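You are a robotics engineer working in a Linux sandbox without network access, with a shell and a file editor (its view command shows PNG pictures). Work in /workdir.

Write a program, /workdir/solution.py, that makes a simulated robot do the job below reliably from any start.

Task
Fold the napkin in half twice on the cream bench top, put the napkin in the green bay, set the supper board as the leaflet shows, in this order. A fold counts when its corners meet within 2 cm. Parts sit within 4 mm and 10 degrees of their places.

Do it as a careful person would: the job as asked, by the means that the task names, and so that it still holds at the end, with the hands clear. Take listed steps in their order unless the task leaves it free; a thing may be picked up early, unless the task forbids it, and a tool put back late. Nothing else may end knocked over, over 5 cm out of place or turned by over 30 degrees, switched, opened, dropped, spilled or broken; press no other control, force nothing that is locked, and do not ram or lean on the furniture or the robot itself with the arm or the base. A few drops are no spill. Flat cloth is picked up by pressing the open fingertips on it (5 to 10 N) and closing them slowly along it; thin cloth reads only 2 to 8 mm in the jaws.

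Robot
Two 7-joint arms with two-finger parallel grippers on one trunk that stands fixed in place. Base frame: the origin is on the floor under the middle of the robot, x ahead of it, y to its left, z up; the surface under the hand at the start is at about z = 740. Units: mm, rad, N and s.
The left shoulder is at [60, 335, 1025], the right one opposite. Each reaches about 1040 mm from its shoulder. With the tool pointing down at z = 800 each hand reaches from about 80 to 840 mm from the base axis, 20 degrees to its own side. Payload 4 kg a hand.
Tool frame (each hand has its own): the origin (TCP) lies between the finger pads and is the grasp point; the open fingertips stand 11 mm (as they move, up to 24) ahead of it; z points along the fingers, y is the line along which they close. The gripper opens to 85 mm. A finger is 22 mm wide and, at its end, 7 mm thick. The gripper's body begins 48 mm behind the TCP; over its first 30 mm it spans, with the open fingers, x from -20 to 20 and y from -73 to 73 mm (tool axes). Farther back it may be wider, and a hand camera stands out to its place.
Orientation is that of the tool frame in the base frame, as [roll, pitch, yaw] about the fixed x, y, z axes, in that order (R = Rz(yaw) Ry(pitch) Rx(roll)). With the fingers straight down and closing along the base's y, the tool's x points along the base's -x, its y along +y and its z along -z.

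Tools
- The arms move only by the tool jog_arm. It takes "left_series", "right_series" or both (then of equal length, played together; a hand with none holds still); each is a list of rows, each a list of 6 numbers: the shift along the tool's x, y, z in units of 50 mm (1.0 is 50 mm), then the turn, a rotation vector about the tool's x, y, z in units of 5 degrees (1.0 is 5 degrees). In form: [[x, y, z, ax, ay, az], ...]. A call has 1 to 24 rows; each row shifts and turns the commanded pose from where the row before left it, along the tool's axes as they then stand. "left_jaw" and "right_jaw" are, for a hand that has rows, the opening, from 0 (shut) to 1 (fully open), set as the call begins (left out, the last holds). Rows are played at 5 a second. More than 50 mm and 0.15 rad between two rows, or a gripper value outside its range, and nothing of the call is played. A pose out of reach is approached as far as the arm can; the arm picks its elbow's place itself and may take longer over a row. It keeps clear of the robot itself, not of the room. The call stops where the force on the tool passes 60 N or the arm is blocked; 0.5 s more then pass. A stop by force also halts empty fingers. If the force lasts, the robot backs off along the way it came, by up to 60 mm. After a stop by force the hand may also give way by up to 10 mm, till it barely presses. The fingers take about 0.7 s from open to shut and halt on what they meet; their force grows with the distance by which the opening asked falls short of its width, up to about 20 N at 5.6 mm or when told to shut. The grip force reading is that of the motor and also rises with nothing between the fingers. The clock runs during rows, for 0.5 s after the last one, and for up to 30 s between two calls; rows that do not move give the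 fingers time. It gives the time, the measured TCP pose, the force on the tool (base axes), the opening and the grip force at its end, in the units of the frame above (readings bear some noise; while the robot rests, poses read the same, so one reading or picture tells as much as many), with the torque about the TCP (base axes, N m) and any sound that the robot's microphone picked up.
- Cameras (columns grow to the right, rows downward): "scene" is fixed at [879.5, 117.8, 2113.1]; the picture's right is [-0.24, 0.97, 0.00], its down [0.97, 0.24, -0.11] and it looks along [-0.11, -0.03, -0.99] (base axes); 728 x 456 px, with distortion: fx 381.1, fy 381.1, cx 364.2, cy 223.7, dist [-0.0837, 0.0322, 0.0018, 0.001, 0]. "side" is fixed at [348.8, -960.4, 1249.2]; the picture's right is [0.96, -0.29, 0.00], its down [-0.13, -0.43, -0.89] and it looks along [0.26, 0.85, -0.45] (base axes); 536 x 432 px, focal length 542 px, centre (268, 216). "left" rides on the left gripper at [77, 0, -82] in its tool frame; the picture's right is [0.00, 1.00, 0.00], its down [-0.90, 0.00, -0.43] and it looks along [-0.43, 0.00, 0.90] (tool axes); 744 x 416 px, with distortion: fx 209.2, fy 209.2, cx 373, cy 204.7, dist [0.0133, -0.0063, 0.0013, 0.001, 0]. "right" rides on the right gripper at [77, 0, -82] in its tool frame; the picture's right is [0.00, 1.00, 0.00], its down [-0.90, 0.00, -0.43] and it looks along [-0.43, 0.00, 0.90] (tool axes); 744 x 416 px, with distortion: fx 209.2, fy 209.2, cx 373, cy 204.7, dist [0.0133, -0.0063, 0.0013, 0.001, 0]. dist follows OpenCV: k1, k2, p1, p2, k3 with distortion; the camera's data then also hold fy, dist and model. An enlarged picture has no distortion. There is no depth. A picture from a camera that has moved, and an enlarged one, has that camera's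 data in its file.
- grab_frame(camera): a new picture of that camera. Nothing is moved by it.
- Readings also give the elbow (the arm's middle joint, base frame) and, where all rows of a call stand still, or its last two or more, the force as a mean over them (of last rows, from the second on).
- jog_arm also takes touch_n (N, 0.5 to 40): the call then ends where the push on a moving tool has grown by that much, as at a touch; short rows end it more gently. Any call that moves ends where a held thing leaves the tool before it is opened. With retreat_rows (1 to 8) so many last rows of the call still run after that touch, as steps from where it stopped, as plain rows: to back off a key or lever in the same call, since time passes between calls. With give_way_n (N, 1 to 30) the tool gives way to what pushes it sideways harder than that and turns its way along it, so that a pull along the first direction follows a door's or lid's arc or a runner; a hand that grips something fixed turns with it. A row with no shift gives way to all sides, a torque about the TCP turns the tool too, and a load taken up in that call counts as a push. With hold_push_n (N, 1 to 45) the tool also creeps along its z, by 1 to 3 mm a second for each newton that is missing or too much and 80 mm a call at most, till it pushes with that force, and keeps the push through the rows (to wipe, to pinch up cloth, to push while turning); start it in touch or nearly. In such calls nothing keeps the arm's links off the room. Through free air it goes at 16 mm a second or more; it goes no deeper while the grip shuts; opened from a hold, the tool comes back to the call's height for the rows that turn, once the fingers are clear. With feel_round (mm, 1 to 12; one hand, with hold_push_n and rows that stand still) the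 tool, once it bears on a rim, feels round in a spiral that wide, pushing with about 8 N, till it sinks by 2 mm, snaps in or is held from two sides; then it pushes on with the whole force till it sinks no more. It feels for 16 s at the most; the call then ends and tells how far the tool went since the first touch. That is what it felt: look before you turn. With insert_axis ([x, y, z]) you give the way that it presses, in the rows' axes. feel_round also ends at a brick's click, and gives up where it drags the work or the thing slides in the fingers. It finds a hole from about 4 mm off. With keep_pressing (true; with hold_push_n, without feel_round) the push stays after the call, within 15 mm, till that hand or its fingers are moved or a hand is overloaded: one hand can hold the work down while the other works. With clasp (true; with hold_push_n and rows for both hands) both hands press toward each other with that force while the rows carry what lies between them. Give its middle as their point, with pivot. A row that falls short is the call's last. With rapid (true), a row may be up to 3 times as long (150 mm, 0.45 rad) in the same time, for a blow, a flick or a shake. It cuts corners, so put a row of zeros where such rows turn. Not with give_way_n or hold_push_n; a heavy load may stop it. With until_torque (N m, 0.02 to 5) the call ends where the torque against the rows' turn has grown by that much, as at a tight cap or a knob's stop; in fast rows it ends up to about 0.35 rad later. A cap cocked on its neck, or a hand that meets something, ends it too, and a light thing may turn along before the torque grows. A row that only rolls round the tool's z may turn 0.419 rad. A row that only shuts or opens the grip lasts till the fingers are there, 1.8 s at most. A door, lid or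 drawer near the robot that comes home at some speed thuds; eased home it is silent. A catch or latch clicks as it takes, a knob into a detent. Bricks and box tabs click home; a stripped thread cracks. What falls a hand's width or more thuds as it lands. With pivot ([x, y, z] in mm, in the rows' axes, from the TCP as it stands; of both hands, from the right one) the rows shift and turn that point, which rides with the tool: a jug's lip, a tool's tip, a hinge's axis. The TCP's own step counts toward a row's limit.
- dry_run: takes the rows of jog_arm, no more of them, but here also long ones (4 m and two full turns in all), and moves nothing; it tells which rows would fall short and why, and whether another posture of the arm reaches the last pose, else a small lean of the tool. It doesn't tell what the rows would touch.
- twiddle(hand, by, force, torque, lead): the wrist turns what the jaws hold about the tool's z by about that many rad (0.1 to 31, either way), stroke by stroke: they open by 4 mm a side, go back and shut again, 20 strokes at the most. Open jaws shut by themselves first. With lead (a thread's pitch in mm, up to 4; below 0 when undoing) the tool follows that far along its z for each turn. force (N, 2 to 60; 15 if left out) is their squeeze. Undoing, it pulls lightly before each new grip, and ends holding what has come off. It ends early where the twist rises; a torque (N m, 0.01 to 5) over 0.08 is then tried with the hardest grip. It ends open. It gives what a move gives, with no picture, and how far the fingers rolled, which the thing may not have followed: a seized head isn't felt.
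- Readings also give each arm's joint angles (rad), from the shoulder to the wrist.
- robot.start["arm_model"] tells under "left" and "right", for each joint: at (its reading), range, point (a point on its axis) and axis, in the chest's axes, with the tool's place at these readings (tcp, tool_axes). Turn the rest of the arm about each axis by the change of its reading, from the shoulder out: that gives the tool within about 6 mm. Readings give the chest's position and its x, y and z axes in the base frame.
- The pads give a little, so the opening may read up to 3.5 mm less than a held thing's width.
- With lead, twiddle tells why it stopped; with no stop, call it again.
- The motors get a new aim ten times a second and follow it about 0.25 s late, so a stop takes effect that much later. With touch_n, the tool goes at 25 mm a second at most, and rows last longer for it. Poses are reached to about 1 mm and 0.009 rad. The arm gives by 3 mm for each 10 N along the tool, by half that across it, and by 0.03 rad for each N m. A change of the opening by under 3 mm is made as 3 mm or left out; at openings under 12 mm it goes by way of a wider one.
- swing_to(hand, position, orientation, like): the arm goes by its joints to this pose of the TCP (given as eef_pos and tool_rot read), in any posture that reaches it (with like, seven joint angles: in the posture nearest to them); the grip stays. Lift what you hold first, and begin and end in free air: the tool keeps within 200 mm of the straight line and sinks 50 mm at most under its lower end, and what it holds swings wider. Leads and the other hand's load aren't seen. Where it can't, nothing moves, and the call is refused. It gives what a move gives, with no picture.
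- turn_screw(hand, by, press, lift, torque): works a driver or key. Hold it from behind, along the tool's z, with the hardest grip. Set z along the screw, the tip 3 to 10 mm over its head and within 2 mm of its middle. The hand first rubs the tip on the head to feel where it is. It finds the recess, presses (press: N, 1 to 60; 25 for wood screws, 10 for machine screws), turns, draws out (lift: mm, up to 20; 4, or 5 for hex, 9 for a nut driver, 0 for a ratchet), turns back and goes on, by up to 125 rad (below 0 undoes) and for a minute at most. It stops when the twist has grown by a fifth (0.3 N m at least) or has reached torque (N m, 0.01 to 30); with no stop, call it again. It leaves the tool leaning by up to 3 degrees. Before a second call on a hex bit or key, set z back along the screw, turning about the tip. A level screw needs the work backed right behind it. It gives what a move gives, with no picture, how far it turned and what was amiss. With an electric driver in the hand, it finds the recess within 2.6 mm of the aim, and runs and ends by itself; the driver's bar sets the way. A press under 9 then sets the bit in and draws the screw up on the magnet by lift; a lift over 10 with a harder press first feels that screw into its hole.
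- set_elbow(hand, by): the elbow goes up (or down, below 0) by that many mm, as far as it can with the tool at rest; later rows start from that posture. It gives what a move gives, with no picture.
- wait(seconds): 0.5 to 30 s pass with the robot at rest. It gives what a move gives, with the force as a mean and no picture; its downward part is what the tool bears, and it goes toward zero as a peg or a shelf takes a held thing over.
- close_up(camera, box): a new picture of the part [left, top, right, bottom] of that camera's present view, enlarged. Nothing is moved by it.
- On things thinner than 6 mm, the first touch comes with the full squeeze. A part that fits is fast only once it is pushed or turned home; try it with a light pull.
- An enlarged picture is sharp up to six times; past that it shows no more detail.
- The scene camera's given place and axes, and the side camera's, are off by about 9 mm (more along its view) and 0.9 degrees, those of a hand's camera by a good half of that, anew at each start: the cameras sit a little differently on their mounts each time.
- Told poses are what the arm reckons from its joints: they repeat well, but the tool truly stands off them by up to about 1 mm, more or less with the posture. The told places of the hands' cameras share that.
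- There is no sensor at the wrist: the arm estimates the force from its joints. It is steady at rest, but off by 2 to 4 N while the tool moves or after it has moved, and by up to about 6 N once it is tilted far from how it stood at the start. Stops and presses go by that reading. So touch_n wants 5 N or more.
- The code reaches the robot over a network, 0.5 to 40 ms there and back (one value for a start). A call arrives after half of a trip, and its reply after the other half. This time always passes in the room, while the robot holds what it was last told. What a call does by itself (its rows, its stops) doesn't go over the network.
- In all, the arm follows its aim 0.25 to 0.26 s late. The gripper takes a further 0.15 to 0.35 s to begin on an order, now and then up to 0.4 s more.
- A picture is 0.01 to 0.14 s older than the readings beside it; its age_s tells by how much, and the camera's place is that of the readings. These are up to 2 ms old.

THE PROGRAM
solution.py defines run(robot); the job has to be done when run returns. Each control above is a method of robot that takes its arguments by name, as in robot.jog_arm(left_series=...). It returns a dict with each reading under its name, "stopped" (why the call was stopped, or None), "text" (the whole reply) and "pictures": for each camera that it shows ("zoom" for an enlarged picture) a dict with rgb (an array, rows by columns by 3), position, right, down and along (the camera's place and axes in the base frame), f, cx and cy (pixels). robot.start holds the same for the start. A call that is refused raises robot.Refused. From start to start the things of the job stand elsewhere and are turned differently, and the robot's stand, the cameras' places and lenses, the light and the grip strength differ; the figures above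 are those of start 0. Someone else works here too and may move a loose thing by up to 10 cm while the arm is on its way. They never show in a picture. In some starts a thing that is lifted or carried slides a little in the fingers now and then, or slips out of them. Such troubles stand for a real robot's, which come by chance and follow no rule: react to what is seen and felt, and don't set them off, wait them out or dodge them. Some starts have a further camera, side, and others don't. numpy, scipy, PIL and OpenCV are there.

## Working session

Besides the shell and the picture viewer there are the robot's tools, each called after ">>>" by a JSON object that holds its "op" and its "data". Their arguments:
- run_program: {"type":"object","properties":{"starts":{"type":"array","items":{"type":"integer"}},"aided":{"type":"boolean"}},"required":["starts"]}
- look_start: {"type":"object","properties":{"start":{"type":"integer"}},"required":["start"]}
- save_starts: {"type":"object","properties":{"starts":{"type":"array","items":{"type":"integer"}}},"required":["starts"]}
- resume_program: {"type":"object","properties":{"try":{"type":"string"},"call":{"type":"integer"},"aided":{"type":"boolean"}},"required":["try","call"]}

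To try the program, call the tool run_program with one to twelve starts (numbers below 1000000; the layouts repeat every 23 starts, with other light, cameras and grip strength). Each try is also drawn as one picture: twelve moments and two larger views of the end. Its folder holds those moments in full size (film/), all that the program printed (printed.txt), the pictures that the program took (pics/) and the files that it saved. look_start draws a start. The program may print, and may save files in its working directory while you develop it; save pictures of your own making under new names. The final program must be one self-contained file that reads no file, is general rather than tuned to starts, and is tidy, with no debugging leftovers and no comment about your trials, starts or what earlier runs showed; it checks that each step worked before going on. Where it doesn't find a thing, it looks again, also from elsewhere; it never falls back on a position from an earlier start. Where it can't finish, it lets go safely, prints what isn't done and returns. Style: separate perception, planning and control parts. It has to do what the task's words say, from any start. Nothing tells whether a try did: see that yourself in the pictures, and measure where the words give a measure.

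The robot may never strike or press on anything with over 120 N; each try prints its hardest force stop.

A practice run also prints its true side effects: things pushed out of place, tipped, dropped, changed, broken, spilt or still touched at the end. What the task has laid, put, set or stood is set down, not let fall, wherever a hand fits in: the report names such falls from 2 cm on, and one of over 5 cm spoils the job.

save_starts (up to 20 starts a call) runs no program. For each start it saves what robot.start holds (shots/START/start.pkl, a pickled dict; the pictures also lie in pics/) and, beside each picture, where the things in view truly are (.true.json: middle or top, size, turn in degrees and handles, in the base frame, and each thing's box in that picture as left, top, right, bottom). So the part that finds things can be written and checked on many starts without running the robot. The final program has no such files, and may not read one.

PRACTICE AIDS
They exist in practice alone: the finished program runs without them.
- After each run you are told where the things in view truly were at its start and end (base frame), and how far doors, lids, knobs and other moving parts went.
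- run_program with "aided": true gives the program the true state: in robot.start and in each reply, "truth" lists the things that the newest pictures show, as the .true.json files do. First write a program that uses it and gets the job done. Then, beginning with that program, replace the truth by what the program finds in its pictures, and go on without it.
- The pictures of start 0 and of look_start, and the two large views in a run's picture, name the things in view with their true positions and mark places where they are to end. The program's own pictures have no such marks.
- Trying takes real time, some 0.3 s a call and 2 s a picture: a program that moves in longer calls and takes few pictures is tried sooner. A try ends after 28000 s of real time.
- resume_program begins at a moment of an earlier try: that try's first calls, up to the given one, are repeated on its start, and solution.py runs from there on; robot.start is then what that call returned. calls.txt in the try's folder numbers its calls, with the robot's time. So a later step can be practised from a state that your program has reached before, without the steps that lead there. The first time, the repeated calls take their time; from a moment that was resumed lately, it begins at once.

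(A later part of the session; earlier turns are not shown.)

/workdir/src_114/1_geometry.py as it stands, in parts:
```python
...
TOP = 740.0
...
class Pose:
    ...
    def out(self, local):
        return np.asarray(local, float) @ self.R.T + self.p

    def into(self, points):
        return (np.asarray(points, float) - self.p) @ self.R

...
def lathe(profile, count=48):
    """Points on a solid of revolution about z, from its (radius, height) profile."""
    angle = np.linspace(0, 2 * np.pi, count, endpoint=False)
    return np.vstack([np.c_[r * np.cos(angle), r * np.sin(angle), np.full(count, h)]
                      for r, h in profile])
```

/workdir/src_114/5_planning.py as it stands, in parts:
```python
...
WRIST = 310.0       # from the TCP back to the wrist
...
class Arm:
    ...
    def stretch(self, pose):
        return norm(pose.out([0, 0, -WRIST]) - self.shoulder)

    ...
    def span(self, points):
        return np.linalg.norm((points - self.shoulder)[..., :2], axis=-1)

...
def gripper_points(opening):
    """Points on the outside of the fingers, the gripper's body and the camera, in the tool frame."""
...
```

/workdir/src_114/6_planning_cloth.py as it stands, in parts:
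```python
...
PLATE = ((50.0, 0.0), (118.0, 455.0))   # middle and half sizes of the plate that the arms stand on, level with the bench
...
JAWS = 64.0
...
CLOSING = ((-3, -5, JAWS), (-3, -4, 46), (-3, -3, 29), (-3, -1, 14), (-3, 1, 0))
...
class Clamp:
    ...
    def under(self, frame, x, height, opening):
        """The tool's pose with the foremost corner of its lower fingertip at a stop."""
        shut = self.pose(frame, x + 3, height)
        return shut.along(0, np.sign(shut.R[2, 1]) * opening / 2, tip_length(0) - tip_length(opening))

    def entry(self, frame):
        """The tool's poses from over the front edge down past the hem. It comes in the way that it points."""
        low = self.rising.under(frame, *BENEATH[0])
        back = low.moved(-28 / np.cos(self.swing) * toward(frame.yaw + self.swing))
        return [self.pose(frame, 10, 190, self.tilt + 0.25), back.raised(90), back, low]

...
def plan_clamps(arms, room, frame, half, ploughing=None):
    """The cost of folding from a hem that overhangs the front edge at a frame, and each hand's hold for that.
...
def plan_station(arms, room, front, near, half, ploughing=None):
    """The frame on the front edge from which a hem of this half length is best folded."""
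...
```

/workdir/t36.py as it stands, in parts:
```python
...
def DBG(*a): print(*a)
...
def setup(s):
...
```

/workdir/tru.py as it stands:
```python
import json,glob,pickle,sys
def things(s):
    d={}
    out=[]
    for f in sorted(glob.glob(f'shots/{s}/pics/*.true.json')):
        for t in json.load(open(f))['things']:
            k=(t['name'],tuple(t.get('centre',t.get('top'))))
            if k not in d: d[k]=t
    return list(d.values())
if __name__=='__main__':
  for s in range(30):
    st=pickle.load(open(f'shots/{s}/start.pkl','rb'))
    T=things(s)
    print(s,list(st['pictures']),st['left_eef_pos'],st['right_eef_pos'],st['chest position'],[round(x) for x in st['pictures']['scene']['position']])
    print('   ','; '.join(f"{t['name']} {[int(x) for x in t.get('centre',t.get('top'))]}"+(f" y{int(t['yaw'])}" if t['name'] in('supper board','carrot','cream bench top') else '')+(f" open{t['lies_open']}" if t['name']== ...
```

```bash
cd /workdir && for d in $(ls -d runs/09[1-9]_start* runs/1[01]*_start* ); do s=${d##*start}; l=$((s%23)); if [ $l = 1 -o $l = 20 ]; then if [ -f $d/log.txt ]; then echo "$d L$l: $(grep -m1 'station 157' $d/log.txt | cut -c1-70) | $(grep -m2 '   over [lr]' $d/log.txt | tr '\n' ' ' | cut -c1-170) | $(grep -c "meet the robot" $d/log.txt)"; fi; fi; done; cat t36.py; cat t41.py; grep -rn "meet the robot" runs/11[1-4]_start*/log.txt | cut -c1-200 | grep -v "start277\|start300" | head -20
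```

```text
runs/091_start1 L1:   station 157.0 -10.0 [1.1, 0.9, 0.9, 1.6, 2.8, 4.8, 5.6, 6.9, 8.5, 11 |    over right [0.76, 0.93, -0.73, 1.48, 0.98, 0.01, 0.69]    over left [-2.48, 0.55, 0.1, 2.3, -0.94, 1.3, -1.96]  | 0
runs/091_start20 L20:   station 157.0 -44.0 [1.6, 2.3, 3.8, 5.3, 6.1, 7.5, 9.5, 11.5, 12.5,  |    over right [0.6, 1.29, -1.25, 1.36, 1.31, 0.23, 0.8]    over left [-2.52, 0.53, 0.06, 2.31, -1.01, 1.25, -1.95]  | 0
runs/092_start47 L1:   station 157.0 -10.0 [1.1, 1.0, 1.1, 2.3, 3.7, 5.1, 6.7, 8.7, 10.4, 1 |    over right [0.77, 0.94, -0.72, 1.46, 0.89, 0.02, 0.78]    over left [-2.48, 0.55, 0.09, 2.29, -0.94, 1.3, -1.97]  | 0
runs/092_start66 L20:   station 157.0 29.0 [2.1, 3.1, 4.9, 6.0, 7.6, 9.4, 11.3, 13.4, 15.1,  |    over right [0.73, 1.09, -1.05, 1.28, 1.02, 0.38, 0.74]    over left [-2.52, 0.54, 0.06, 2.29, -1.02, 1.26, -1.96]  | 0
runs/093_start47 L1:   station 157.0 -11.0 [1.1, 1.0, 1.1, 2.3, 3.7, 5.1, 6.7, 8.7, 10.4, 1 |    over right [0.76, 0.94, -0.73, 1.47, 1.0, 0.01, 0.67]    over left [-2.48, 0.55, 0.09, 2.29, -0.94, 1.3, -1.97]  | 0
runs/093_start89 L20:   station 157.0 -34.0 [1.8, 2.7, 4.7, 5.7, 7.2, 8.9, 11.0, 13.2, 14.4, |    over right [0.63, 1.23, -1.25, 1.29, 1.11, 0.41, 0.83]    over left [-2.52, 0.54, 0.07, 2.3, -1.01, 1.26, -1.95]  | 0
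runs/094_start1 L1:  |  | 0
runs/095_start1 L1:  |  | 0
runs/096_start1 L1:  |  | 0
runs/101_start116 L1:  |    over right [0.54, 1.23, -1.27, 1.34, 1.03, 0.41, 0.93]    over left [-1.41, 0.7, 1.09, 2.44, -0.74, 1.68, -1.92]  | 0
runs/104_start116 L1:  |    over right [0.37, 1.26, -1.35, 1.4, 0.98, 0.47, 1.08]  | 0
runs/106_start116 L1:  |    over right 0.8 0.7 [0.63, 1.23, -1.26, 1.28, 1.1, 0.43, 0.84]    over left -1.0 0.55 [-1.64, 0.74, 0.67, 2.18, -0.7, 1.7, -2.14]  | 0
runs/108_start116 L1:  |    over right 0.8 0.55 [0.66, 1.08, -0.97, 1.42, 1.14, 0.09, 0.72]    over left -1.0 0.4 [-1.89, 0.73, 0.38, 2.2, -0.69, 1.58, -2.1]  | 0
runs/111_start208 L1:   station 157.0 -19.0 [1.1, 1.0, 1.1, 2.0, 3.3, 5.1, 6.3, 8.2, 9.8, 12 |    over right 0.7 0.55 [0.75, 0.93, -0.73, 1.47, 0.92, 0.02, 0.76]    over left -0.3 0.25 [-2.48, 0.55, 0.09, 2.31, -0.94, 1.3, -1.96]  | 2
runs/111_start227 L20:  |  | 0
runs/111_start231 L1:   station 157.0 -30.0 [1.1, 1.0, 1.1, 2.2, 3.6, 5.1, 6.5, 8.6, 10.1, 1 |    over right 0.7 0.55 [0.75, 0.94, -0.75, 1.47, 1.0, 0.03, 0.68]    over left -0.3 0.25 [-2.48, 0.55, 0.1, 2.3, -0.94, 1.3, -1.97]  | 1
runs/111_start250 L20:   station 157.0 -36.0 [1.7, 2.8, 4.5, 5.7, 7.2, 9.0, 11.0, 13.1, 14.6, |    over right 0.7 0.7 [0.73, 1.1, -1.06, 1.26, 0.98, 0.39, 0.78]    over left -0.2 0.25 [-2.53, 0.54, 0.06, 2.3, -1.01, 1.26, -1.96]  | 0
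runs/112_start208 L1:   station 157.0 -19.0 [1.1, 1.0, 1.1, 2.0, 3.3, 5.1, 6.3, 8.2, 9.8, 12 |    over right 0.7 0.55 [0.76, 0.94, -0.73, 1.47, 0.93, 0.02, 0.74]    over left -0.3 0.25 [-2.48, 0.56, 0.1, 2.29, -0.94, 1.31, -1.96]  | 0
runs/112_start227 L20:   station 157.0 -49.0 [2.1, 3.2, 5.0, 6.2, 7.8, 9.5, 11.5, 13.6, 15.2, |    over right 0.7 0.7 [0.74, 1.08, -1.03, 1.28, 0.98, 0.37, 0.77]    over left -0.2 0.25 [-2.53, 0.55, 0.05, 2.28, -1.01, 1.26, -1.97]  | 3
runs/112_start250 L20:   station 157.0 -36.0 [1.7, 2.7, 4.6, 5.8, 7.2, 8.9, 11.0, 13.1, 14.6, |    over right 0.8 0.7 [0.64, 1.23, -1.25, 1.27, 1.11, 0.42, 0.83]    over left -0.2 0.25 [-2.53, 0.54, 0.06, 2.28, -1.01, 1.26, -1.96]  | 1
runs/114_start277 L1:   station 157.0 -10.0 [1.1, 1.0, 1.1, 1.9, 3.3, 5.1, 6.6, 8.5, 9.9, 12 |    over right 0.7 0.55 [0.73, 0.94, -0.76, 1.47, 0.89, 0.02, 0.8]    over left -0.3 0.25 [-2.49, 0.55, 0.1, 2.31, -0.94, 1.3, -1.96]  | 12
runs/114_start296 L20:   station 157.0 -125.0 [1.9, 2.8, 4.4, 5.7, 7.3, 9.1, 11.1, 13.2, 14.4 |    over right 0.8 0.7 [0.64, 1.22, -1.24, 1.28, 1.09, 0.42, 0.84]    over left -0.2 0.25 [-2.53, 0.54, 0.07, 2.3, -1.01, 1.26, -1.95]  | 0
runs/114_start300 L1:   station 157.0 34.0 [1.1, 1.0, 1.2, 2.0, 3.5, 5.1, 6.4, 8.4, 9.7, 12. |    over right 0.7 0.55 [0.75, 0.94, -0.74, 1.47, 0.93, 0.02, 0.75]    over left -0.3 0.25 [-2.48, 0.55, 0.1, 2.31, -0.94, 1.3, -1.96]  | 12
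import glob,pickle,time,sys
src=''.join(open(f).read() for f in sorted(glob.glob('src/[1-6]*.py')))
def DBG(*a): print(*a)
exec(compile(src,'src','exec'))
from tru import things
np.set_printoptions(precision=2,suppress=True,legacy='1.25')
def setup(s):
    st=pickle.load(open(f'shots/{s}/start.pkl','rb')); th=things(s)
    arms={h:Arm(st['arm_model'][h],np.array(st['chest position'])) for h in HANDS}
    b=[t for t in th if t['name']=='cream bench top'][0]; bench=Pose.level(b['top'],np.radians(b['yaw']+90))
    bd=([t for t in th if t['name']=='supper board']+[0])[0]; bay=[t for t in th if 'bay' in t['name']][0]
    c=lambda t: np.array(t.get('centre',t.get('top')),float)
    bd=bd or {'centre':c(bay)+100*bench.R[:,1]*(1 if s%23 in (10,15) else -1)}
    board=Pose.level(c(bd),bearing(c(bd)-c(bay)))
    parts=[Part(k,Pose.level(c(t),np.radians(t.get('yaw',0)))) for t in th for k in KINDS if k.name==t['name']]
    return arms,Room(Surroundings(bench,board,parts)),bench.along(-350),bench
if __name__=='__main__':
  for s in map(int,sys.argv[1:]):
    arms,room,front,bench=setup(s); t=time.time(); print('==',s,[front.into(a.shoulder)[:2].round() for a in arms.values()])
    for half in (157,75):
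        f=plan_station(arms,room,front,front.out([150,330,0]),half); cost,cl=plan_clamps(arms,room,f,half)
        print('   ',round(cost,2),[(round(c.swing,1),c.tilt,round(taking_cost(arms,room,c,f),2),np.round(c.tilts(f,HANGING+DRAPING+LAYING)[0],1).tolist()) for c in cl])
    plan_deliveries(arms,room,front,front.out([100,300,0])); print('   t',round(time.time()-t,1))
import sys
sys.argv=sys.argv[:1]
exec(open('t36.py').read().split("if __name__")[0].replace("def DBG(*a): print(*a)","def DBG(*a): pass"))
soft=lambda c:1.2*(c.tilt-.25)+.6*c.swing**2
for s in (0,1,2,3,4,5,7,9,10,13,15,19,20,21):
    arms,room,front,bench=setup(s); nap=np.array([t for t in things(s) if t['name']=='napkin'][0]['centre'],float)
    lead=min(HANDS,key=lambda h:norm(nap-arms[h].shoulder)); o=[s,lead]
    for pl in (None,lead):
        f=plan_station(arms,room,front,front.out([150,330,0]),75,pl); cost,cl=plan_clamps(arms,room,f,75,pl)
        o+=['| y',front.into(f.p)[1].round(),'cost',round(cost,2),[(round(k.swing,1),k.tilt,round(taking_cost(arms,room,k,f)-soft(k),2),[round(k.arm.stretch(p)) for p in k.entry(f)[::3]]) for k in cl]]
    print(*o)
runs/111_start208/log.txt:34:   NOTE 115 {'left hand out of reach, approached as far as the arm can': "row 13 (row 13: the arm would meet the robot's body; short by 4.0 mm and 0.0 rad)"}
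runs/111_start208/log.txt:36:   NOTE 116 {'left hand out of reach, approached as far as the arm can': "row 1 (row 1: the arm would meet the robot's body; short by 4.0 mm and 0.0 rad)"}
runs/111_start231/log.txt:28:   NOTE 98 {'left hand out of reach, approached as far as the arm can': "row 13 (row 13: the arm would meet the robot's body; short by 4.0 mm and 0.0 rad)"}
runs/112_start227/log.txt:38:   NOTE 124 {'right hand out of reach, approached as far as the arm can': "row 6 (row 6: the arm would meet the robot's body; short by 17.0 mm and 0.017 rad)"}
runs/112_start227/log.txt:49:   NOTE 145 {'right hand out of reach, approached as far as the arm can': "row 8 (row 8: the arm would meet the robot's body; short by 9.0 mm and 0.0 rad)"}
runs/112_start227/log.txt:68:   NOTE 199 {'right hand out of reach, approached as far as the arm can': "row 6 (row 6: the arm would meet the robot's body; short by 18.0 mm and 0.035 rad)"}
runs/112_start250/log.txt:64:   NOTE 190 {'right hand out of reach, approached as far as the arm can': "row 6 (row 6: the arm would meet the robot's body; short by 21.0 mm and 0.035 rad)"}
```

```bash
cd /workdir && sed -n 1,30p runs/114_start277/log.txt | cut -c1-330; echo; sed -n 1,40p runs/114_start297/log.txt | cut -c1-330; ls runs/114_start297 | head -40
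```

```text
   twisted left [0.11, -0.02, 0.86, 1.72, 0.02, 1.24, 0.0] [-0.22, -0.01, 0.54, 1.72, 0.0, 1.24, 0.01]
   twisted right [-0.05, -0.02, 0.71, 1.72, 0.01, 1.23, 0.0] [-0.05, -0.02, 0.71, 1.72, 0.01, 1.23, 0.0]
   twisted right [-0.11, -0.02, 0.64, 1.71, 0.02, 1.25, -0.0] [-0.12, -0.01, 0.64, 1.72, 0.01, 1.24, 0.0]
CAL[(209.2, 571.6)] = {'scene': ([0.0, 0.0, 0.0, 0.0, 0.0, 0.0], [0.046, 0.008]), 'right': ([-1.5363, -0.3832, -2.3788, 0.5339, 0.4776, 2.6269], [-0.03, -0.055]), 'left': ([-0.5855, 1.593, 3.5861, -0.7678, -1.7059, 1.5989], [-0.031, -0.04]), 'side': ([0.0, 0.0, 0.0, 0.0, 0.0, 0.0], [0.0, 0.0])}
front (array([ -0.2, 238.5,   0. ]), -0.01) [(array([ -0.1, 388.6,   0. ]), -0.42), (array([-0.2, 88.5,  0. ]), -0.39)]
  station 157.0 -10.0 [1.1, 1.0, 1.1, 1.9, 3.3, 5.1, 6.6, 8.5, 9.9, 12.8, 15.6, 18.6]
o00 t75 n45 0.34  box 188 199 | -92,305,1 -54,225,10 -121,138,2 -230,367,1 
  hems None
  pull [[123, 95], [218, 196], [367, 252], [524, 233]]
   press 1.1 [(array([ 0.7,  0.2, -0.6]), [-0.1, -2.6, 9.6], 0)]
  pinch [('left', 1.7, 34.5)]
o01 t106 n61 0.64  box 277 291 | -34,336,1 -121,292,1 -35,592,2 236,455,12 
  hems ([[299.0, 355.0], [219.0, 58.0]], (0.0, 0.0))
  draws [(1247, 1), (489, 1), (685, 1), (874, 1)]
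  slide {'left': [[259, 81], [144, -44]]}
   press 0.2 [(array([-0.1,  0.7,  1.5]), [-0.3, -2.6, 6.3], 0)]
o02 t122 n71 0.76  box 292 298 | -95,230,1 -232,168,1 -193,482,2 111,423,11 
  hems ([[143.0, 241.0], [112.0, -69.0]], (0.0, 0.0))
  draws [(316, 1), (490, 1), (734, 1), (929, 1)]
  slide {'left': [[147, -40], [58, -112]]}
   press 1.1 [(array([0.1, 0.5, 1.5]), [0.5, -0.9, 6.2], 0)]
o03 t136 n81 0.86  box 303 304 | -143,153,1 -322,99,1 -289,414,2 17,380,12 
  hems ([[48.0, 170.0], [22.0, -139.0]], (0.0, 0.0))
  slide {'left': [[95, 140], [27, 122]], 'right': [[73, -118], [27, -143]]}
   press -0.5 [(array([0.3, 2.7, 0.7]), [-1.7, -0.3, 6.6], 29), (array([ 0.5, -0.2,  1.6]), [0.4, -0.7, 7.7], 0)]
   twisted right [-0.17, -0.02, 0.59, 1.72, 0.01, 1.24, 0.0] [-0.16, -0.02, 0.58, 1.72, 0.02, 1.23, -0.01]
o04 t173 n98 0.81 CUT box 261 306 | -161,141,1 -363,73,-8 -354,389,-20 -52,386,12 
  hem [[-28.0, 145.0], [-24.0, -165.0]] [0. 0.] [[181,-98,1],[-19,-171,-8],[-18,145,-20],[284,149,12]]
   over right 0.7 0.55 [0.73, 0.94, -0.76, 1.47, 0.89, 0.02, 0.8]
   over left -0.3 0.25 [-2.49, 0.55, 0.1, 2.31, -0.94, 1.3, -1.96]

CAL[(209.2, 453.5)] = {'scene': ([0.0, 0.0, 0.0, 0.0, 0.0, 0.0], [0.04, 0.024]), 'right': ([1.3875, 0.0854, 3.3397, 2.2035, 0.3728, -1.2206], [0.03, 0.016]), 'left': ([0.8372, -0.18, -11.9809, -0.9587, -0.1318, 0.97], [0.064, 0.045]), 'side': ([0.0, 0.0, 0.0, 0.0, 0.0, 0.0], [0.0, 0.0])}
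front (array([ -0.1, 214. ,   0. ]), 0.1) [(array([ -0.4, 364. ,   0. ]), -0.05), (array([ 0.2, 64. ,  0. ]), -0.02)]
  station 157.0 116.0 [1.0, 0.8, 0.6, 0.6, 0.5, 0.7, 0.5, 1.0, 2.0, 2.6, 2.4, 3.7]
o00 t65 n43 0.33  box 188 206 | -115,230,1 -63,174,5 -129,100,1 -230,299,1 10:76
  hems None
  pull [[128, 56], [177, 223], [358, 286], [509, 168]]
   press 0.6 [(array([ 0.6,  0.3, -0.5]), [-1.0, -0.5, 8.1], 0)]
  pinch [('left', 0.8, 25.3)]
   STOP 52 row 17 (left hand): the held thing left the tool; the commanded pose is now the meas
o01 t91 n58 0.60 CUT box 207 325 | -113,238,1 -134,136,1 -335,349,1 -83,528,3 
o02 t93 n61 0.66  box 266 286 | -113,238,1 -134,136,1 -335,349,1 -83,528,3 
  hems ([[256.0, 318.0], [12.0, 137.0]], (0.0, 0.0))
  slide {'left': [[264, 265], [132, 264]], 'right': [[107, 52], [109, -5]]}
   press 0.8500000000000001 [(array([-0. ,  0.6,  1.4]), [-1.7, -1.3, 5.0], 9), (array([ 0.9, -0.2,  1.7]), [-0.8, -1.5, 4.1], 0)]
o03 t125 n76 0.70  box 274 287 | -104,263,1 -83,146,1 -361,232,-9 -243,517,3 
  hems ([[97.0, 305.0], [-11.0, 18.0]], (0.0, 0.0))
  slide {'left': [[132, 262], [25, 244]], 'right': [[35, 32], [25, -12]]}
   press -0.09999999999999998 [(array([0.5, 0.9, 1.3]), [-1.7, -0.8, 6.1], 0), (array([ 0.7, -0.2,  1.6]), [-1.4, -0.8, 6.2], 0)]
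o04 t154 n91 0.69 CUT box 270 282 | -126,314,1 -63,197,1 -358,170,-14 -358,483,-14 
  hem [[-27.0, 259.0], [-23.0, -36.0]] [0. 3.] [[220,106,1],[285,-11,1],[-10,-42,-14],[-14,271,-14]]
   over right 0.1 0.25 [0.61, 1.03, -1.08, 1.83, 1.99, 1.66, -0.76]
   over left -0.6 0.55 [-1.59, 1.42, -1.78, 2.15, 1.12, 0.75, 1.31]
   shut [(0.0, array([-0.1, -0.3,  0.1]), [-1.4, -0.9, 1.3]), (1.6, array([-0.1, -0.2,  0.4]), [-3.3, 0.2, -2.9])] s00  z 1 1 5 -13  [[220,106,1],[285,-11,1],[-21,-40,5],[-14,271,-13]]
   not taken
  station 157.0 116.0 [1.0, 0.8, 0.6, 0.6, 0.5, 0.7, 0.5, 1.0, 2.0, 2.6, 2.4, 3.7]
o05 t195 n108 0.69 CUT box 269 282 | -126,314,1 -63,197,1 -359,171,-14 -358,483,-13 
  hem [[-27.0, 260.0], [-23.0, -36.0]] [0. 3.] [[220,106,1],[285,-11,1],[-11,-41,-14],[-14,271,-13]]
   over right 0.1 0.25 [0.61, 1.03, -1.08, 1.83, 1.99, 1.66, -0.76]
   over left -0.6 0.55 [-1.6, 1.37, -1.74, 2.15, 1.06, 0.69, 1.36]
   shut [(0.0, array([-0.4,  0.4,  0.2]), [-0.6, -1.3, 2.5]), (1.6, array([ 0.2,  0.9, -0.2]), [-1.7, 1.2, -1.7])] s01  z 1 1 4 -12  [[220,106,1],[285,-11,1],[-21,-40,4],[-13,272,-12]]
   not taken
  station 157.0 116.0 [1.0, 0.8, 0.6, 0.6, 0.5, 0.7, 0.5, 1.0, 2.0, 2.6, 2.4, 3.7]
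o06 t237 n125 0.69 CUT box 269 283 | -126,314,1 -63,197,1 -360,171,-14 -357,484,-12 
  hem [[-25.0, 261.0], [-23.0, -36.0]] [1. 3.] [[220,106,1],[285,-11,1],[-12,-41,-14],[-13,272,-12]]
   over right 0.1 0.25 [0.61, 1.03, -1.08, 1.82, 1.98, 1.67, -0.75]
   over left -0.6 0.55 [-1.6, 1.4, -1.75, 2.15, 1.08, 0.71, 1.35]
   shut [(0.0, array([ 0.4,  0.3, -0.1]), [-1.9, 0.5, 1.7]), (1.6, array([ 0. , -0.1,  0.3]), [-2.6, 0.9, -0.7])] s02  z 1 1 5 -12  [[220,106,1],[285,-11,1],[-22,-41,5],[-13,272,-12]]
   not taken
  station 157.0 116.0 [1.0, 0.8, 0.6, 0.6, 0.5, 0.7, 0.5, 1.0, 2.0, 2.6, 2.4, 3.7]
o07 t278 n142 0.68 CUT box 268 283 | -126,314,1 -63,197,1 -360,171,-14 -357,484,-12 
calls.txt
film
film.png
log.txt
o00.png
o01.png
o02.png
o03.png
o04.png
o05.png
o06.png
o07.png
o08.png
o09.png
pics
printed.txt
s00.png
s01.png
s02.png
s03.png
s04.png
s05.png
solution.py
```

```bash
cd /workdir && python3 pk.py 520 3 114_297:o03,o04,s00,o02,o00 2>&1 | tail -1; cat pk.py
```

```text
import sys,cv2,numpy as np
# pk.py cell cols run_start:file ...   montage of chosen pictures (optional crop share c=0.8)
w=int(sys.argv[1]); cols=int(sys.argv[2]); ims=[]; crop=1.0
for a in sys.argv[3:]:
    if a.startswith('c='): crop=float(a[2:]); continue
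    r,fs=a.split(':'); run,s=r.split('_')
    for f in fs.split(','):
        im=cv2.imread(f'runs/{run}_start{s}/{f}.png')
        if im is None: continue
        H,W=im.shape[:2]; im=im[int(H*(1-crop)/2):int(H*(1+crop)/2),int(W*(1-crop)/2):int(W*(1+crop)/2)]
        im=cv2.resize(im,(w,int(w*H/W)),interpolation=cv2.INTER_AREA); cv2.putText(im,f'{s} {f}',(3,im.shape[0]-5),0,.5,(0,0,0),2); ims.append(im)
h=max(i.shape[0] for i in ims); ims=[np.pad(i,((0,h-i.shape[0]),(0,0),(0,0))) for i in ims]
while len(ims)%cols: ims.append(ims[0]*0)
cv2.imwrite('v/m.png',np.vstack([np.hstack(ims[i:i+cols]) for i in range(0,len(ims),cols)]))
```

View /workdir/v/m.png

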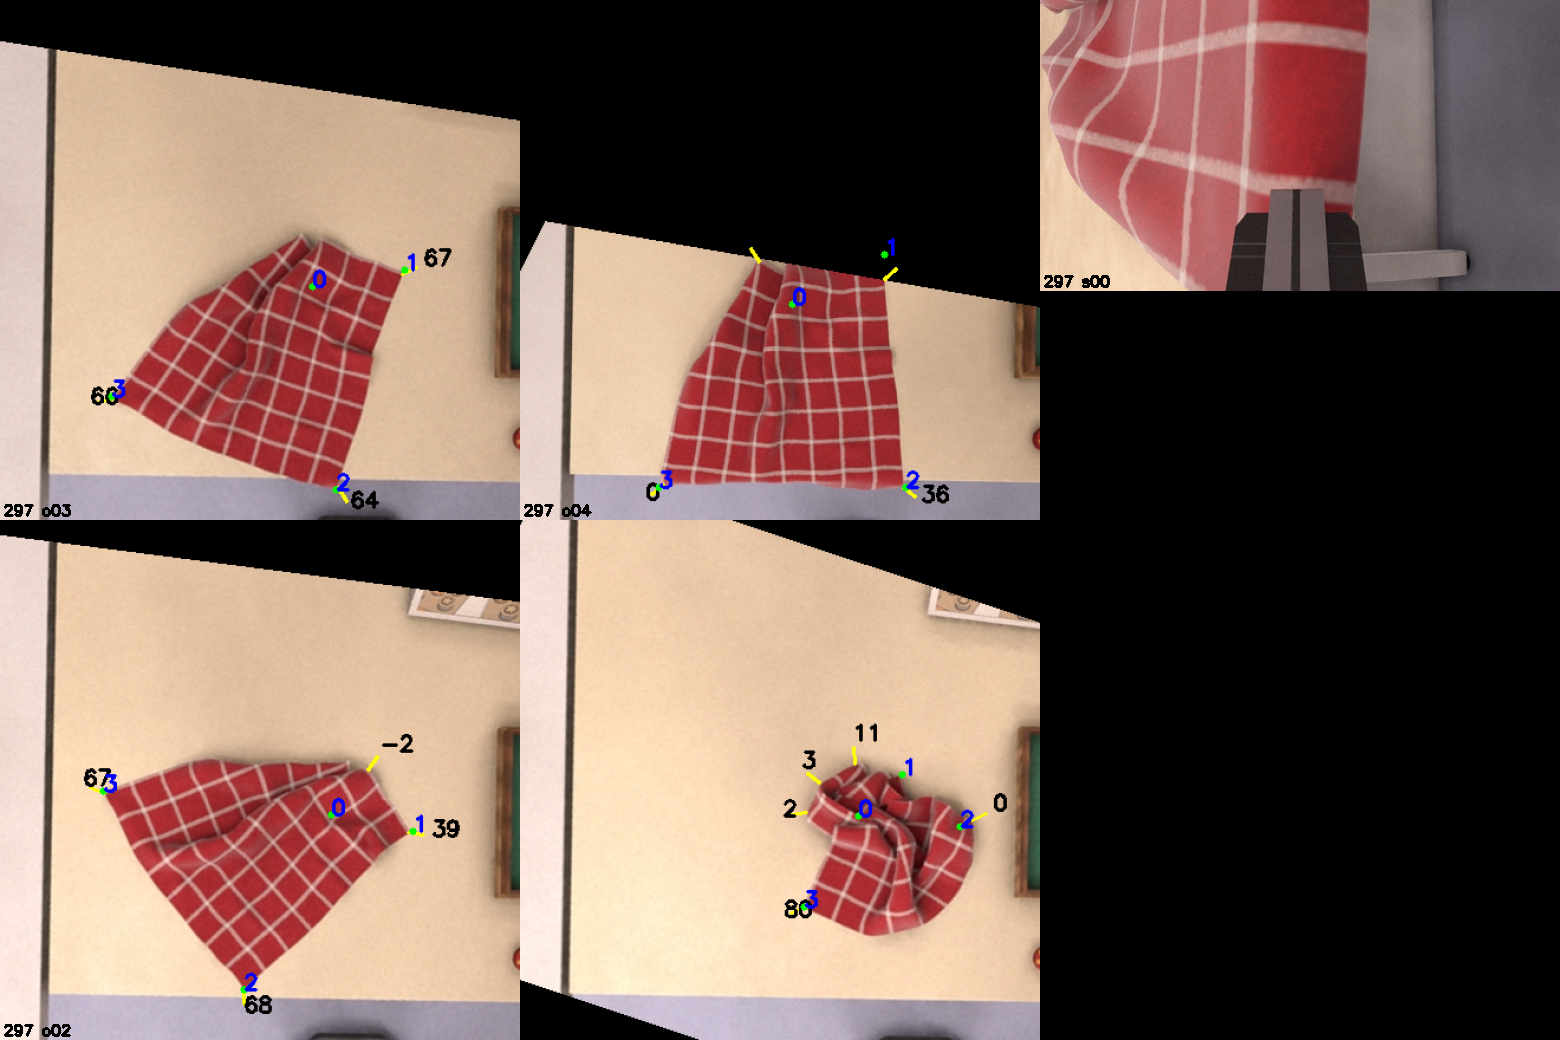

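```bash
cd /workdir && sed -n 28,48p runs/111_start208/log.txt | cut -c1-240; echo; sed -n 25,32p runs/111_start231/log.txt | cut -c1-240; grep -n "^10[0-3]" runs/114_start277/calls.txt | cut -c1-300; grep -n "class Spy" -A45 dev*.py | head -90; cat mk.sh
```

```text
   press 0.30000000000000004 [(array([0.3, 3.1, 1.6]), [0.7, -0.2, 5.7], 29), (array([ 0.6, -0.2,  1.5]), [-2.3, 2.3, 7.3], 0)]
   twisted right [-0.14, -0.0, 0.61, 1.7, -0.0, 1.25, 0.01] [-0.14, -0.01, 0.61, 1.72, 0.01, 1.24, -0.0]
o06 t193 n112 0.79 CUT box 263 303 | -188,139,1 -362,69,-7 -359,384,-18 -55,387,4 
  hem [[-27.0, 134.0], [-20.0, -174.0]] [2. 0.] [[154,-106,1],[-19,-178,-7],[-21,136,-18],[284,144,4]]
   over right 0.7 0.55 [0.75, 0.93, -0.73, 1.47, 0.92, 0.02, 0.76]
   over left -0.3 0.25 [-2.48, 0.55, 0.09, 2.31, -0.94, 1.3, -1.96]
   NOTE 115 {'left hand out of reach, approached as far as the arm can': "row 13 (row 13: the arm would meet the robot's body; short by 4.0 mm and 0.0 rad)"}
   not down [array([-25.6, -14.9,   4.9]), array([ -3.6, -35.7,   0.1])]
   NOTE 116 {'left hand out of reach, approached as far as the arm can': "row 1 (row 1: the arm would meet the robot's body; short by 4.0 mm and 0.0 rad)"}
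  station 157.0 -19.0 [1.1, 1.0, 1.1, 2.0, 3.3, 5.1, 6.3, 8.2, 9.8, 12.0, 14.9, 17.8]
   twisted right [-1.92, 0.5, -1.76, 1.66, 0.6, 1.42, -0.62] [-1.38, 0.03, -0.64, 1.68, 0.01, 1.23, -0.01]
o07 t231 n123 0.79 CUT box 262 304 | -188,139,1 -362,69,-7 -359,384,-18 -55,387,4 
  hem [[-27.0, 135.0], [-20.0, -174.0]] [1. 1.] [[154,-106,1],[-19,-178,-7],[-21,136,-18],[284,144,4]]
   over right 0.7 0.55 [0.75, 0.94, -0.74, 1.47, 0.79, 0.01, 0.89]
   over left -0.3 0.25 [-2.48, 0.55, 0.1, 2.31, -0.95, 1.3, -1.96]
   shut [(1.5, array([-0.3, -0.7,  0.3]), [2.0, -2.5, 1.5]), (1.5, array([1.6, 1.4, 4.3]), [0.9, 1.9, 4.1])] s00  z 1 12 6 5  [[154,-106,1],[-17,-177,12],[-30,133,6],[281,146,5]]
TAKEN 134
   at (-30, 325, 1.2) [(2, 1.5), (5, 1.5)]
   hang s01  z 19 331 339 26  [[-48,-162,19],[-44,-176,331],[-42,135,339],[-27,144,26]]
   at (116.0, 75, 0.7) [(1, 1.5), (1, 1.5)]
   lower [[43.0, 138.0], [40.0, -166.0]] [2. 3.] s02  z 1 83 86 1  [[34,-169,1],[98,-176,83],[96,134,86],[38,141,1]]

  hem [[-25.0, 123.0], [-25.0, -186.0]] [2. 0.] [[148,-156,1],[-18,-189,-14],[-20,125,-12],[290,109,10]]
   over right 0.7 0.55 [0.75, 0.94, -0.75, 1.47, 1.0, 0.03, 0.68]
   over left -0.3 0.25 [-2.48, 0.55, 0.1, 2.3, -0.94, 1.3, -1.97]
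   NOTE 98 {'left hand out of reach, approached as far as the arm can': "row 13 (row 13: the arm would meet the robot's body; short by 4.0 mm and 0.0 rad)"}
   not down [array([-24.1, -14.4,   4.5]), array([ -2.2, -35.7,   0.2])]
  station 157.0 -30.0 [1.1, 1.0, 1.1, 2.2, 3.6, 5.1, 6.5, 8.6, 10.1, 12.6, 15.1, 18.5]
   twisted right [-1.98, 0.42, -1.7, 1.67, 0.51, 1.35, -0.52] [-1.38, 0.03, -0.64, 1.68, 0.02, 1.24, -0.02]
o05 t214 n106 0.78 CUT box 251 305 | -201,107,0 -367,74,-13 -369,388,-11 -58,372,9 
100:100 184.8 s swing_to
101:101 187.9 s jog_arm
102:102 188.6 s jog_arm
103:103 194.5 s jog_arm
dev.py:3:class Spy:
dev.py-4-    def __init__(s, robot): s.r = robot; s.start = robot.start; s.Refused = robot.Refused; s.truth = robot.start.get('truth'); s.n = 0; Spy.me = s
dev.py-5-    def __getattr__(s, name):
dev.py-6-        def call(**k):
dev.py-7-            out = getattr(s.r, name)(**k); s.n += 1
dev.py-8-            if out.get('truth'): s.truth = out['truth']
dev.py-9-            if out.get('stopped') and 'as much as was asked' not in out['stopped']: DBG('   STOP', s.n, out['stopped'][11:75])
dev.py-10-            for key in out:
dev.py-11-                if 'sound' in key or 'micro' in key or 'heard' in key: DBG('   SOUND', s.n, key, out[key])
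dev.py-12-            return out
dev.py-13-        return call
dev.py-14-def TRUE(kind, pose, tool):
dev.py-15-    mid = pose.out([0, 0, kind.height / 2 if kind is not CARROT else 9.3]) if kind is not CANDLE else pose.out([0, 0, 26])
dev.py-16-    c = [np.array(t['centre'], float) for t in Spy.me.truth or [] if t['name'] == kind.name]
dev.py-17-    return ('true', tool.R.T @ (min(c, key=lambda p: norm(p - mid)) - mid)) if c else ''
dev.py-18-def run(robot):
dev.py-19-    np.set_printoptions(precision=1, suppress=True, legacy='1.25')
dev.py-20-    rig = Rig(Spy(robot))
dev.py-21-    try:
dev.py-22-        place = Workplace(rig)
dev.py-23-        Setter(place).set_board()
dev.py-24-    except Failure as e:
dev.py-25-        print(e)
dev.py-26-    rig.rest(*HANDS)
--
devlib.py:5:class Spy:
devlib.py-6-    def __init__(s, robot):
devlib.py-7-        s.r = robot; s.start = dict(robot.start); s.Refused = robot.Refused; s.n = 0; Spy.me = s; s.truth = {}
devlib.py-8-        s.take(s.start)
devlib.py-9-        if 'scene' not in s.start['pictures'] or s.start.get('time', 0) > 0:
devlib.py-10-            s.start['pictures'] = {c: s.grab_frame(camera=c)['pictures'][c] for c in ('scene', 'left', 'right', 'side')}
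devlib.py-11-    def take(s, out):
devlib.py-12-        s.time = out.get('time', getattr(s, 'time', 0))
devlib.py-13-        if out.get('truth'):
devlib.py-14-            s.last = out['truth']
devlib.py-15-            for t in out['truth']: s.truth[t['name']] = t
devlib.py-16-    def __getattr__(s, name):
devlib.py-17-        def call(**k):
devlib.py-18-            try: out = getattr(s.r, name)(**k)
devlib.py-19-            except s.Refused as e: DBG('   refused', name, k.get('hand', ''), str(e)[:150]); raise
devlib.py-20-            s.n += 1; s.take(out)
devlib.py-21-            if out.get('stopped') and 'as much as was asked' not in out['stopped']: DBG('   STOP', s.n, out['stopped'][11:95])
devlib.py-22-            if name != 'dry_run':
devlib.py-23-                odd = {k: v for k, v in out.items() if isinstance(v, str) and k not in ('text', 'stopped') and v and not k.startswith('stopped in')}
devlib.py-24-                if odd: DBG('   NOTE', s.n, str(odd)[:260])
devlib.py-25-            if s.time > LIMIT[0]: LIMIT[0] = 1e9; raise Failure('the dev time limit')
devlib.py-26-            return out
devlib.py-27-        return call
devlib.py-28-def TRUE(kind, pose, tool):
devlib.py-29-    mid = pose.out([0, 0, kind.height / 2 if kind is not CARROT else 9.3]) if kind is not CANDLE else pose.out([0, 0, 26])
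devlib.py-30-    c = [np.array(t['centre'], float) for t in getattr(Spy.me, 'last', []) if t['name'] == kind.name]
devlib.py-31-    return ('true', tool.R.T @ (min(c, key=lambda p: norm(p - mid)) - mid)) if c else ''
devlib.py-32-def true_bench():
devlib.py-33-    t = Spy.me.truth['cream bench top']; return Pose.level(t['top'], np.radians(t['yaw'] + 90))
devlib.py-34-def true_corners(): return np.array(Spy.me.truth['napkin']['own_corners'], float) if 'napkin' in Spy.me.truth else np.zeros((4, 3))
devlib.py-35-SNAP = [0]
devlib.py-36-def snap(view, centre, yaw, tag='', half=260):
devlib.py-37-    pts = grid(Pose.level(centre, yaw), half, half, 1.0)[::-1, ::-1]
devlib.py-38-    im = np.nan_to_num(np.dstack([view.sample(view.rgb[..., k], pts) for k in (2, 1, 0)])).astype(np.uint8).copy()
devlib.py-39-    if 'napkin' in Spy.me.truth:
devlib.py-40-        for i, c in enumerate(Pose.level(centre, yaw).into(true_corners())):
devlib.py-41-            cv2.putText(im, str(i), (int(half - c[1]) + 4 * i - 6, int(half - c[0]) - 4), 0, .45, (255, 0, 0), 1); cv2.circle(im, (int(half - c[1]), int(half - c[0])), 2, (0, 255, 0), -1)
devlib.py-42-    cv2.putText(im, tag, (4, 18), 0, .6, (0, 0, 0), 2); cv2.imwrite('o%02d.png' % SNAP[0], im); SNAP[0] += 1
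devlib.py-43-np.set_printoptions(precision=1, suppress=True, legacy='1.25')
devlib.py-44-def SNAPC(view, c, bench, half=330):
devlib.py-45-    fr = Pose.level(bench.out([-70, 330, 0]), bench.yaw, 2) if bench.into(c.middle)[1] > 60 else Pose.level(c.middle, bench.yaw, 2)
devlib.py-46-    pts = grid(fr, half, half, 1.5)[::-1, ::-1]
devlib.py-47-    im = np.nan_to_num(np.dstack([view.sample(view.rgb[..., k], pts) for k in (2, 1, 0)])).astype(np.uint8).copy()
devlib.py-48-    f = lambda P: tuple(int(x) for x in ((half - fr.into(P)[:2]) / 1.5)[::-1])
devlib.py-49-    tips = c.tips(); s = ''
devlib.py-50-    for t in tips:
cat src/[1-9]*.py devlib.py "$@" > solution.py; python3 -m py_compile solution.py
```

```bash
cd /workdir && cat > t50.py <<'E'
import sys
args=sys.argv[1:]; sys.argv=sys.argv[:1]
exec(open('t36.py').read().split("if __name__")[0].replace("def DBG(*a): print(*a)","def DBG(*a): pass"))
for s in (1,20,24):
    arms,room,front,bench=setup(s)
    f=plan_station(arms,room,front,front.out([150,330,0]),157); cost,cl=plan_clamps(arms,room,f,155)
    print('==',s,'station',front.into(f.p).round(),'shoulders',[f.into(a.shoulder).round() for a in arms.values()],cost)
    for c in cl:
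        wrist = lathe([(46, z) for z in range(-120, -361, -40)], 8)
        for p in c.entry(f)+[c.under(f,*CLOSING[0])]:
            pts=p.out(np.vstack([gripper_points(JAWS), wrist]))
            plate = np.maximum((np.abs(pts[:, :2] - PLATE[0]) - PLATE[1]).max(1), pts[:, 2] - TOP)
            print(c.hand,round(c.swing,1),c.tilt,'tcp',p.p.round(),'wrist',p.out([0,0,-WRIST]).round(),'stretch',round(c.arm.stretch(p)),'plate',plate.min().round(),pts[plate.argmin()].round(),'base',[round(a.span(pts).min()) for a in arms.values()])
E
python3 t50.py
```

```text
== 1 station [ -0. 234.   0.] shoulders [array([-211.,  -69.,  285.]), array([-681., -545.,  285.])] 0.8655000000000012
left -0.3 0.25 tcp [ 47. 623. 941.] wrist [-202.  504. 1083.] stretch 316 plate 159.0 [-32. 594. 899.] base [169, 829]
left -0.3 0.25 tcp [ 16. 602. 829.] wrist [-252.  463.  902.] stretch 358 plate 63.0 [-55. 518. 795.] base [155, 808]
left -0.3 0.25 tcp [ 16. 602. 739.] wrist [-252.  463.  812.] stretch 398 plate 22.0 [ -3. 477. 740.] base [155, 808]
left -0.3 0.25 tcp [ 42. 615. 739.] wrist [-226.  477.  812.] stretch 383 plate 36.0 [ 23. 491. 740.] base [160, 810]
left -0.3 0.25 tcp [ 49. 623. 770.] wrist [-218.  485.  843.] stretch 364 plate 44.0 [ 30. 499. 771.] base [166, 814]
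right 0.7 0.55 tcp [255. 420. 943.] wrist [ 279.  162. 1113.] stretch 547 plate 161.0 [243. 413. 901.] base [109, 473]
right 0.7 0.55 tcp [247. 384. 828.] wrist [245. 100. 952.] stretch 476 plate 51.0 [219. 307. 788.] base [86, 405]
right 0.7 0.55 tcp [247. 384. 738.] wrist [245. 100. 862.] stretch 497 plate 21.0 [189. 286. 736.] base [86, 405]
right 0.7 0.55 tcp [250. 421. 738.] wrist [248. 137. 862.] stretch 531 plate 24.0 [192. 322. 736.] base [92, 440]
right 0.7 0.55 tcp [257. 429. 769.] wrist [256. 145. 893.] stretch 532 plate 32.0 [200. 330. 767.] base [102, 450]
== 20 station [ -0. 214.   0.] shoulders [array([-211.,  -98.,  285.]), array([-681., -575.,  285.])] 1.6233456250975284
left -0.2 0.25 tcp [ 27. 644. 941.] wrist [-205.  499. 1087.] stretch 317 plate 161.0 [-50. 609. 901.] base [189, 820]
left -0.2 0.25 tcp [ -2. 620. 829.] wrist [-254.  456.  904.] stretch 357 plate 76.0 [-65. 531. 795.] base [174, 797]
left -0.2 0.25 tcp [ -2. 620. 739.] wrist [-254.  456.  814.] stretch 396 plate 40.0 [ -9. 495. 738.] base [174, 797]
left -0.2 0.25 tcp [ 22. 636. 739.] wrist [-230.  472.  814.] stretch 383 plate 50.0 [-115.  492.  790.] base [181, 802]
left -0.2 0.25 tcp [ 29. 644. 770.] wrist [-222.  479.  845.] stretch 364 plate 53.0 [-121.  505.  789.] base [187, 807]
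right 0.8 0.7 tcp [236. 442. 944.] wrist [ 304.  196. 1119.] stretch 589 plate 164.0 [218. 432. 904.] base [114, 515]
right 0.8 0.7 tcp [233. 405. 826.] wrist [274. 131. 966.] stretch 513 plate 49.0 [213. 403. 789.] base [84, 444]
right 0.8 0.7 tcp [233. 405. 736.] wrist [274. 131. 876.] stretch 531 plate 16.0 [184. 302. 748.] base [84, 444]
right 0.8 0.7 tcp [233. 445. 736.] wrist [273. 171. 876.] stretch 566 plate 16.0 [184. 342. 748.] base [95, 481]
right 0.8 0.7 tcp [240. 453. 767.] wrist [281. 179. 907.] stretch 569 plate 29.0 [197. 373. 745.] base [106, 491]
== 24 station [ -0. 234.   0.] shoulders [array([-211.,  -69.,  285.]), array([-683., -545.,  285.])] 0.8805000000000012
left -0.3 0.25 tcp [ 47. 623. 941.] wrist [-202.  504. 1083.] stretch 316 plate 159.0 [-32. 594. 899.] base [169, 829]
left -0.3 0.25 tcp [ 16. 602. 829.] wrist [-252.  463.  902.] stretch 358 plate 63.0 [-55. 518. 795.] base [155, 809]
left -0.3 0.25 tcp [ 16. 602. 739.] wrist [-252.  463.  812.] stretch 398 plate 22.0 [ -3. 477. 740.] base [155, 809]
left -0.3 0.25 tcp [ 42. 615. 739.] wrist [-226.  477.  812.] stretch 383 plate 36.0 [ 23. 491. 740.] base [160, 811]
left -0.3 0.25 tcp [ 49. 623. 770.] wrist [-218.  485.  843.] stretch 364 plate 44.0 [ 30. 499. 771.] base [166, 815]
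right 0.7 0.55 tcp [255. 420. 943.] wrist [ 279.  162. 1113.] stretch 550 plate 161.0 [243. 413. 901.] base [109, 476]
right 0.7 0.55 tcp [247. 384. 828.] wrist [245. 100. 952.] stretch 478 plate 51.0 [219. 307. 788.] base [86, 408]
right 0.7 0.55 tcp [247. 384. 738.] wrist [245. 100. 862.] stretch 500 plate 21.0 [189. 286. 736.] base [86, 408]
right 0.7 0.55 tcp [250. 421. 738.] wrist [248. 137. 862.] stretch 533 plate 24.0 [192. 322. 736.] base [92, 443]
right 0.7 0.55 tcp [257. 429. 769.] wrist [256. 145. 893.] stretch 534 plate 32.0 [200. 330. 767.] base [102, 453]
```

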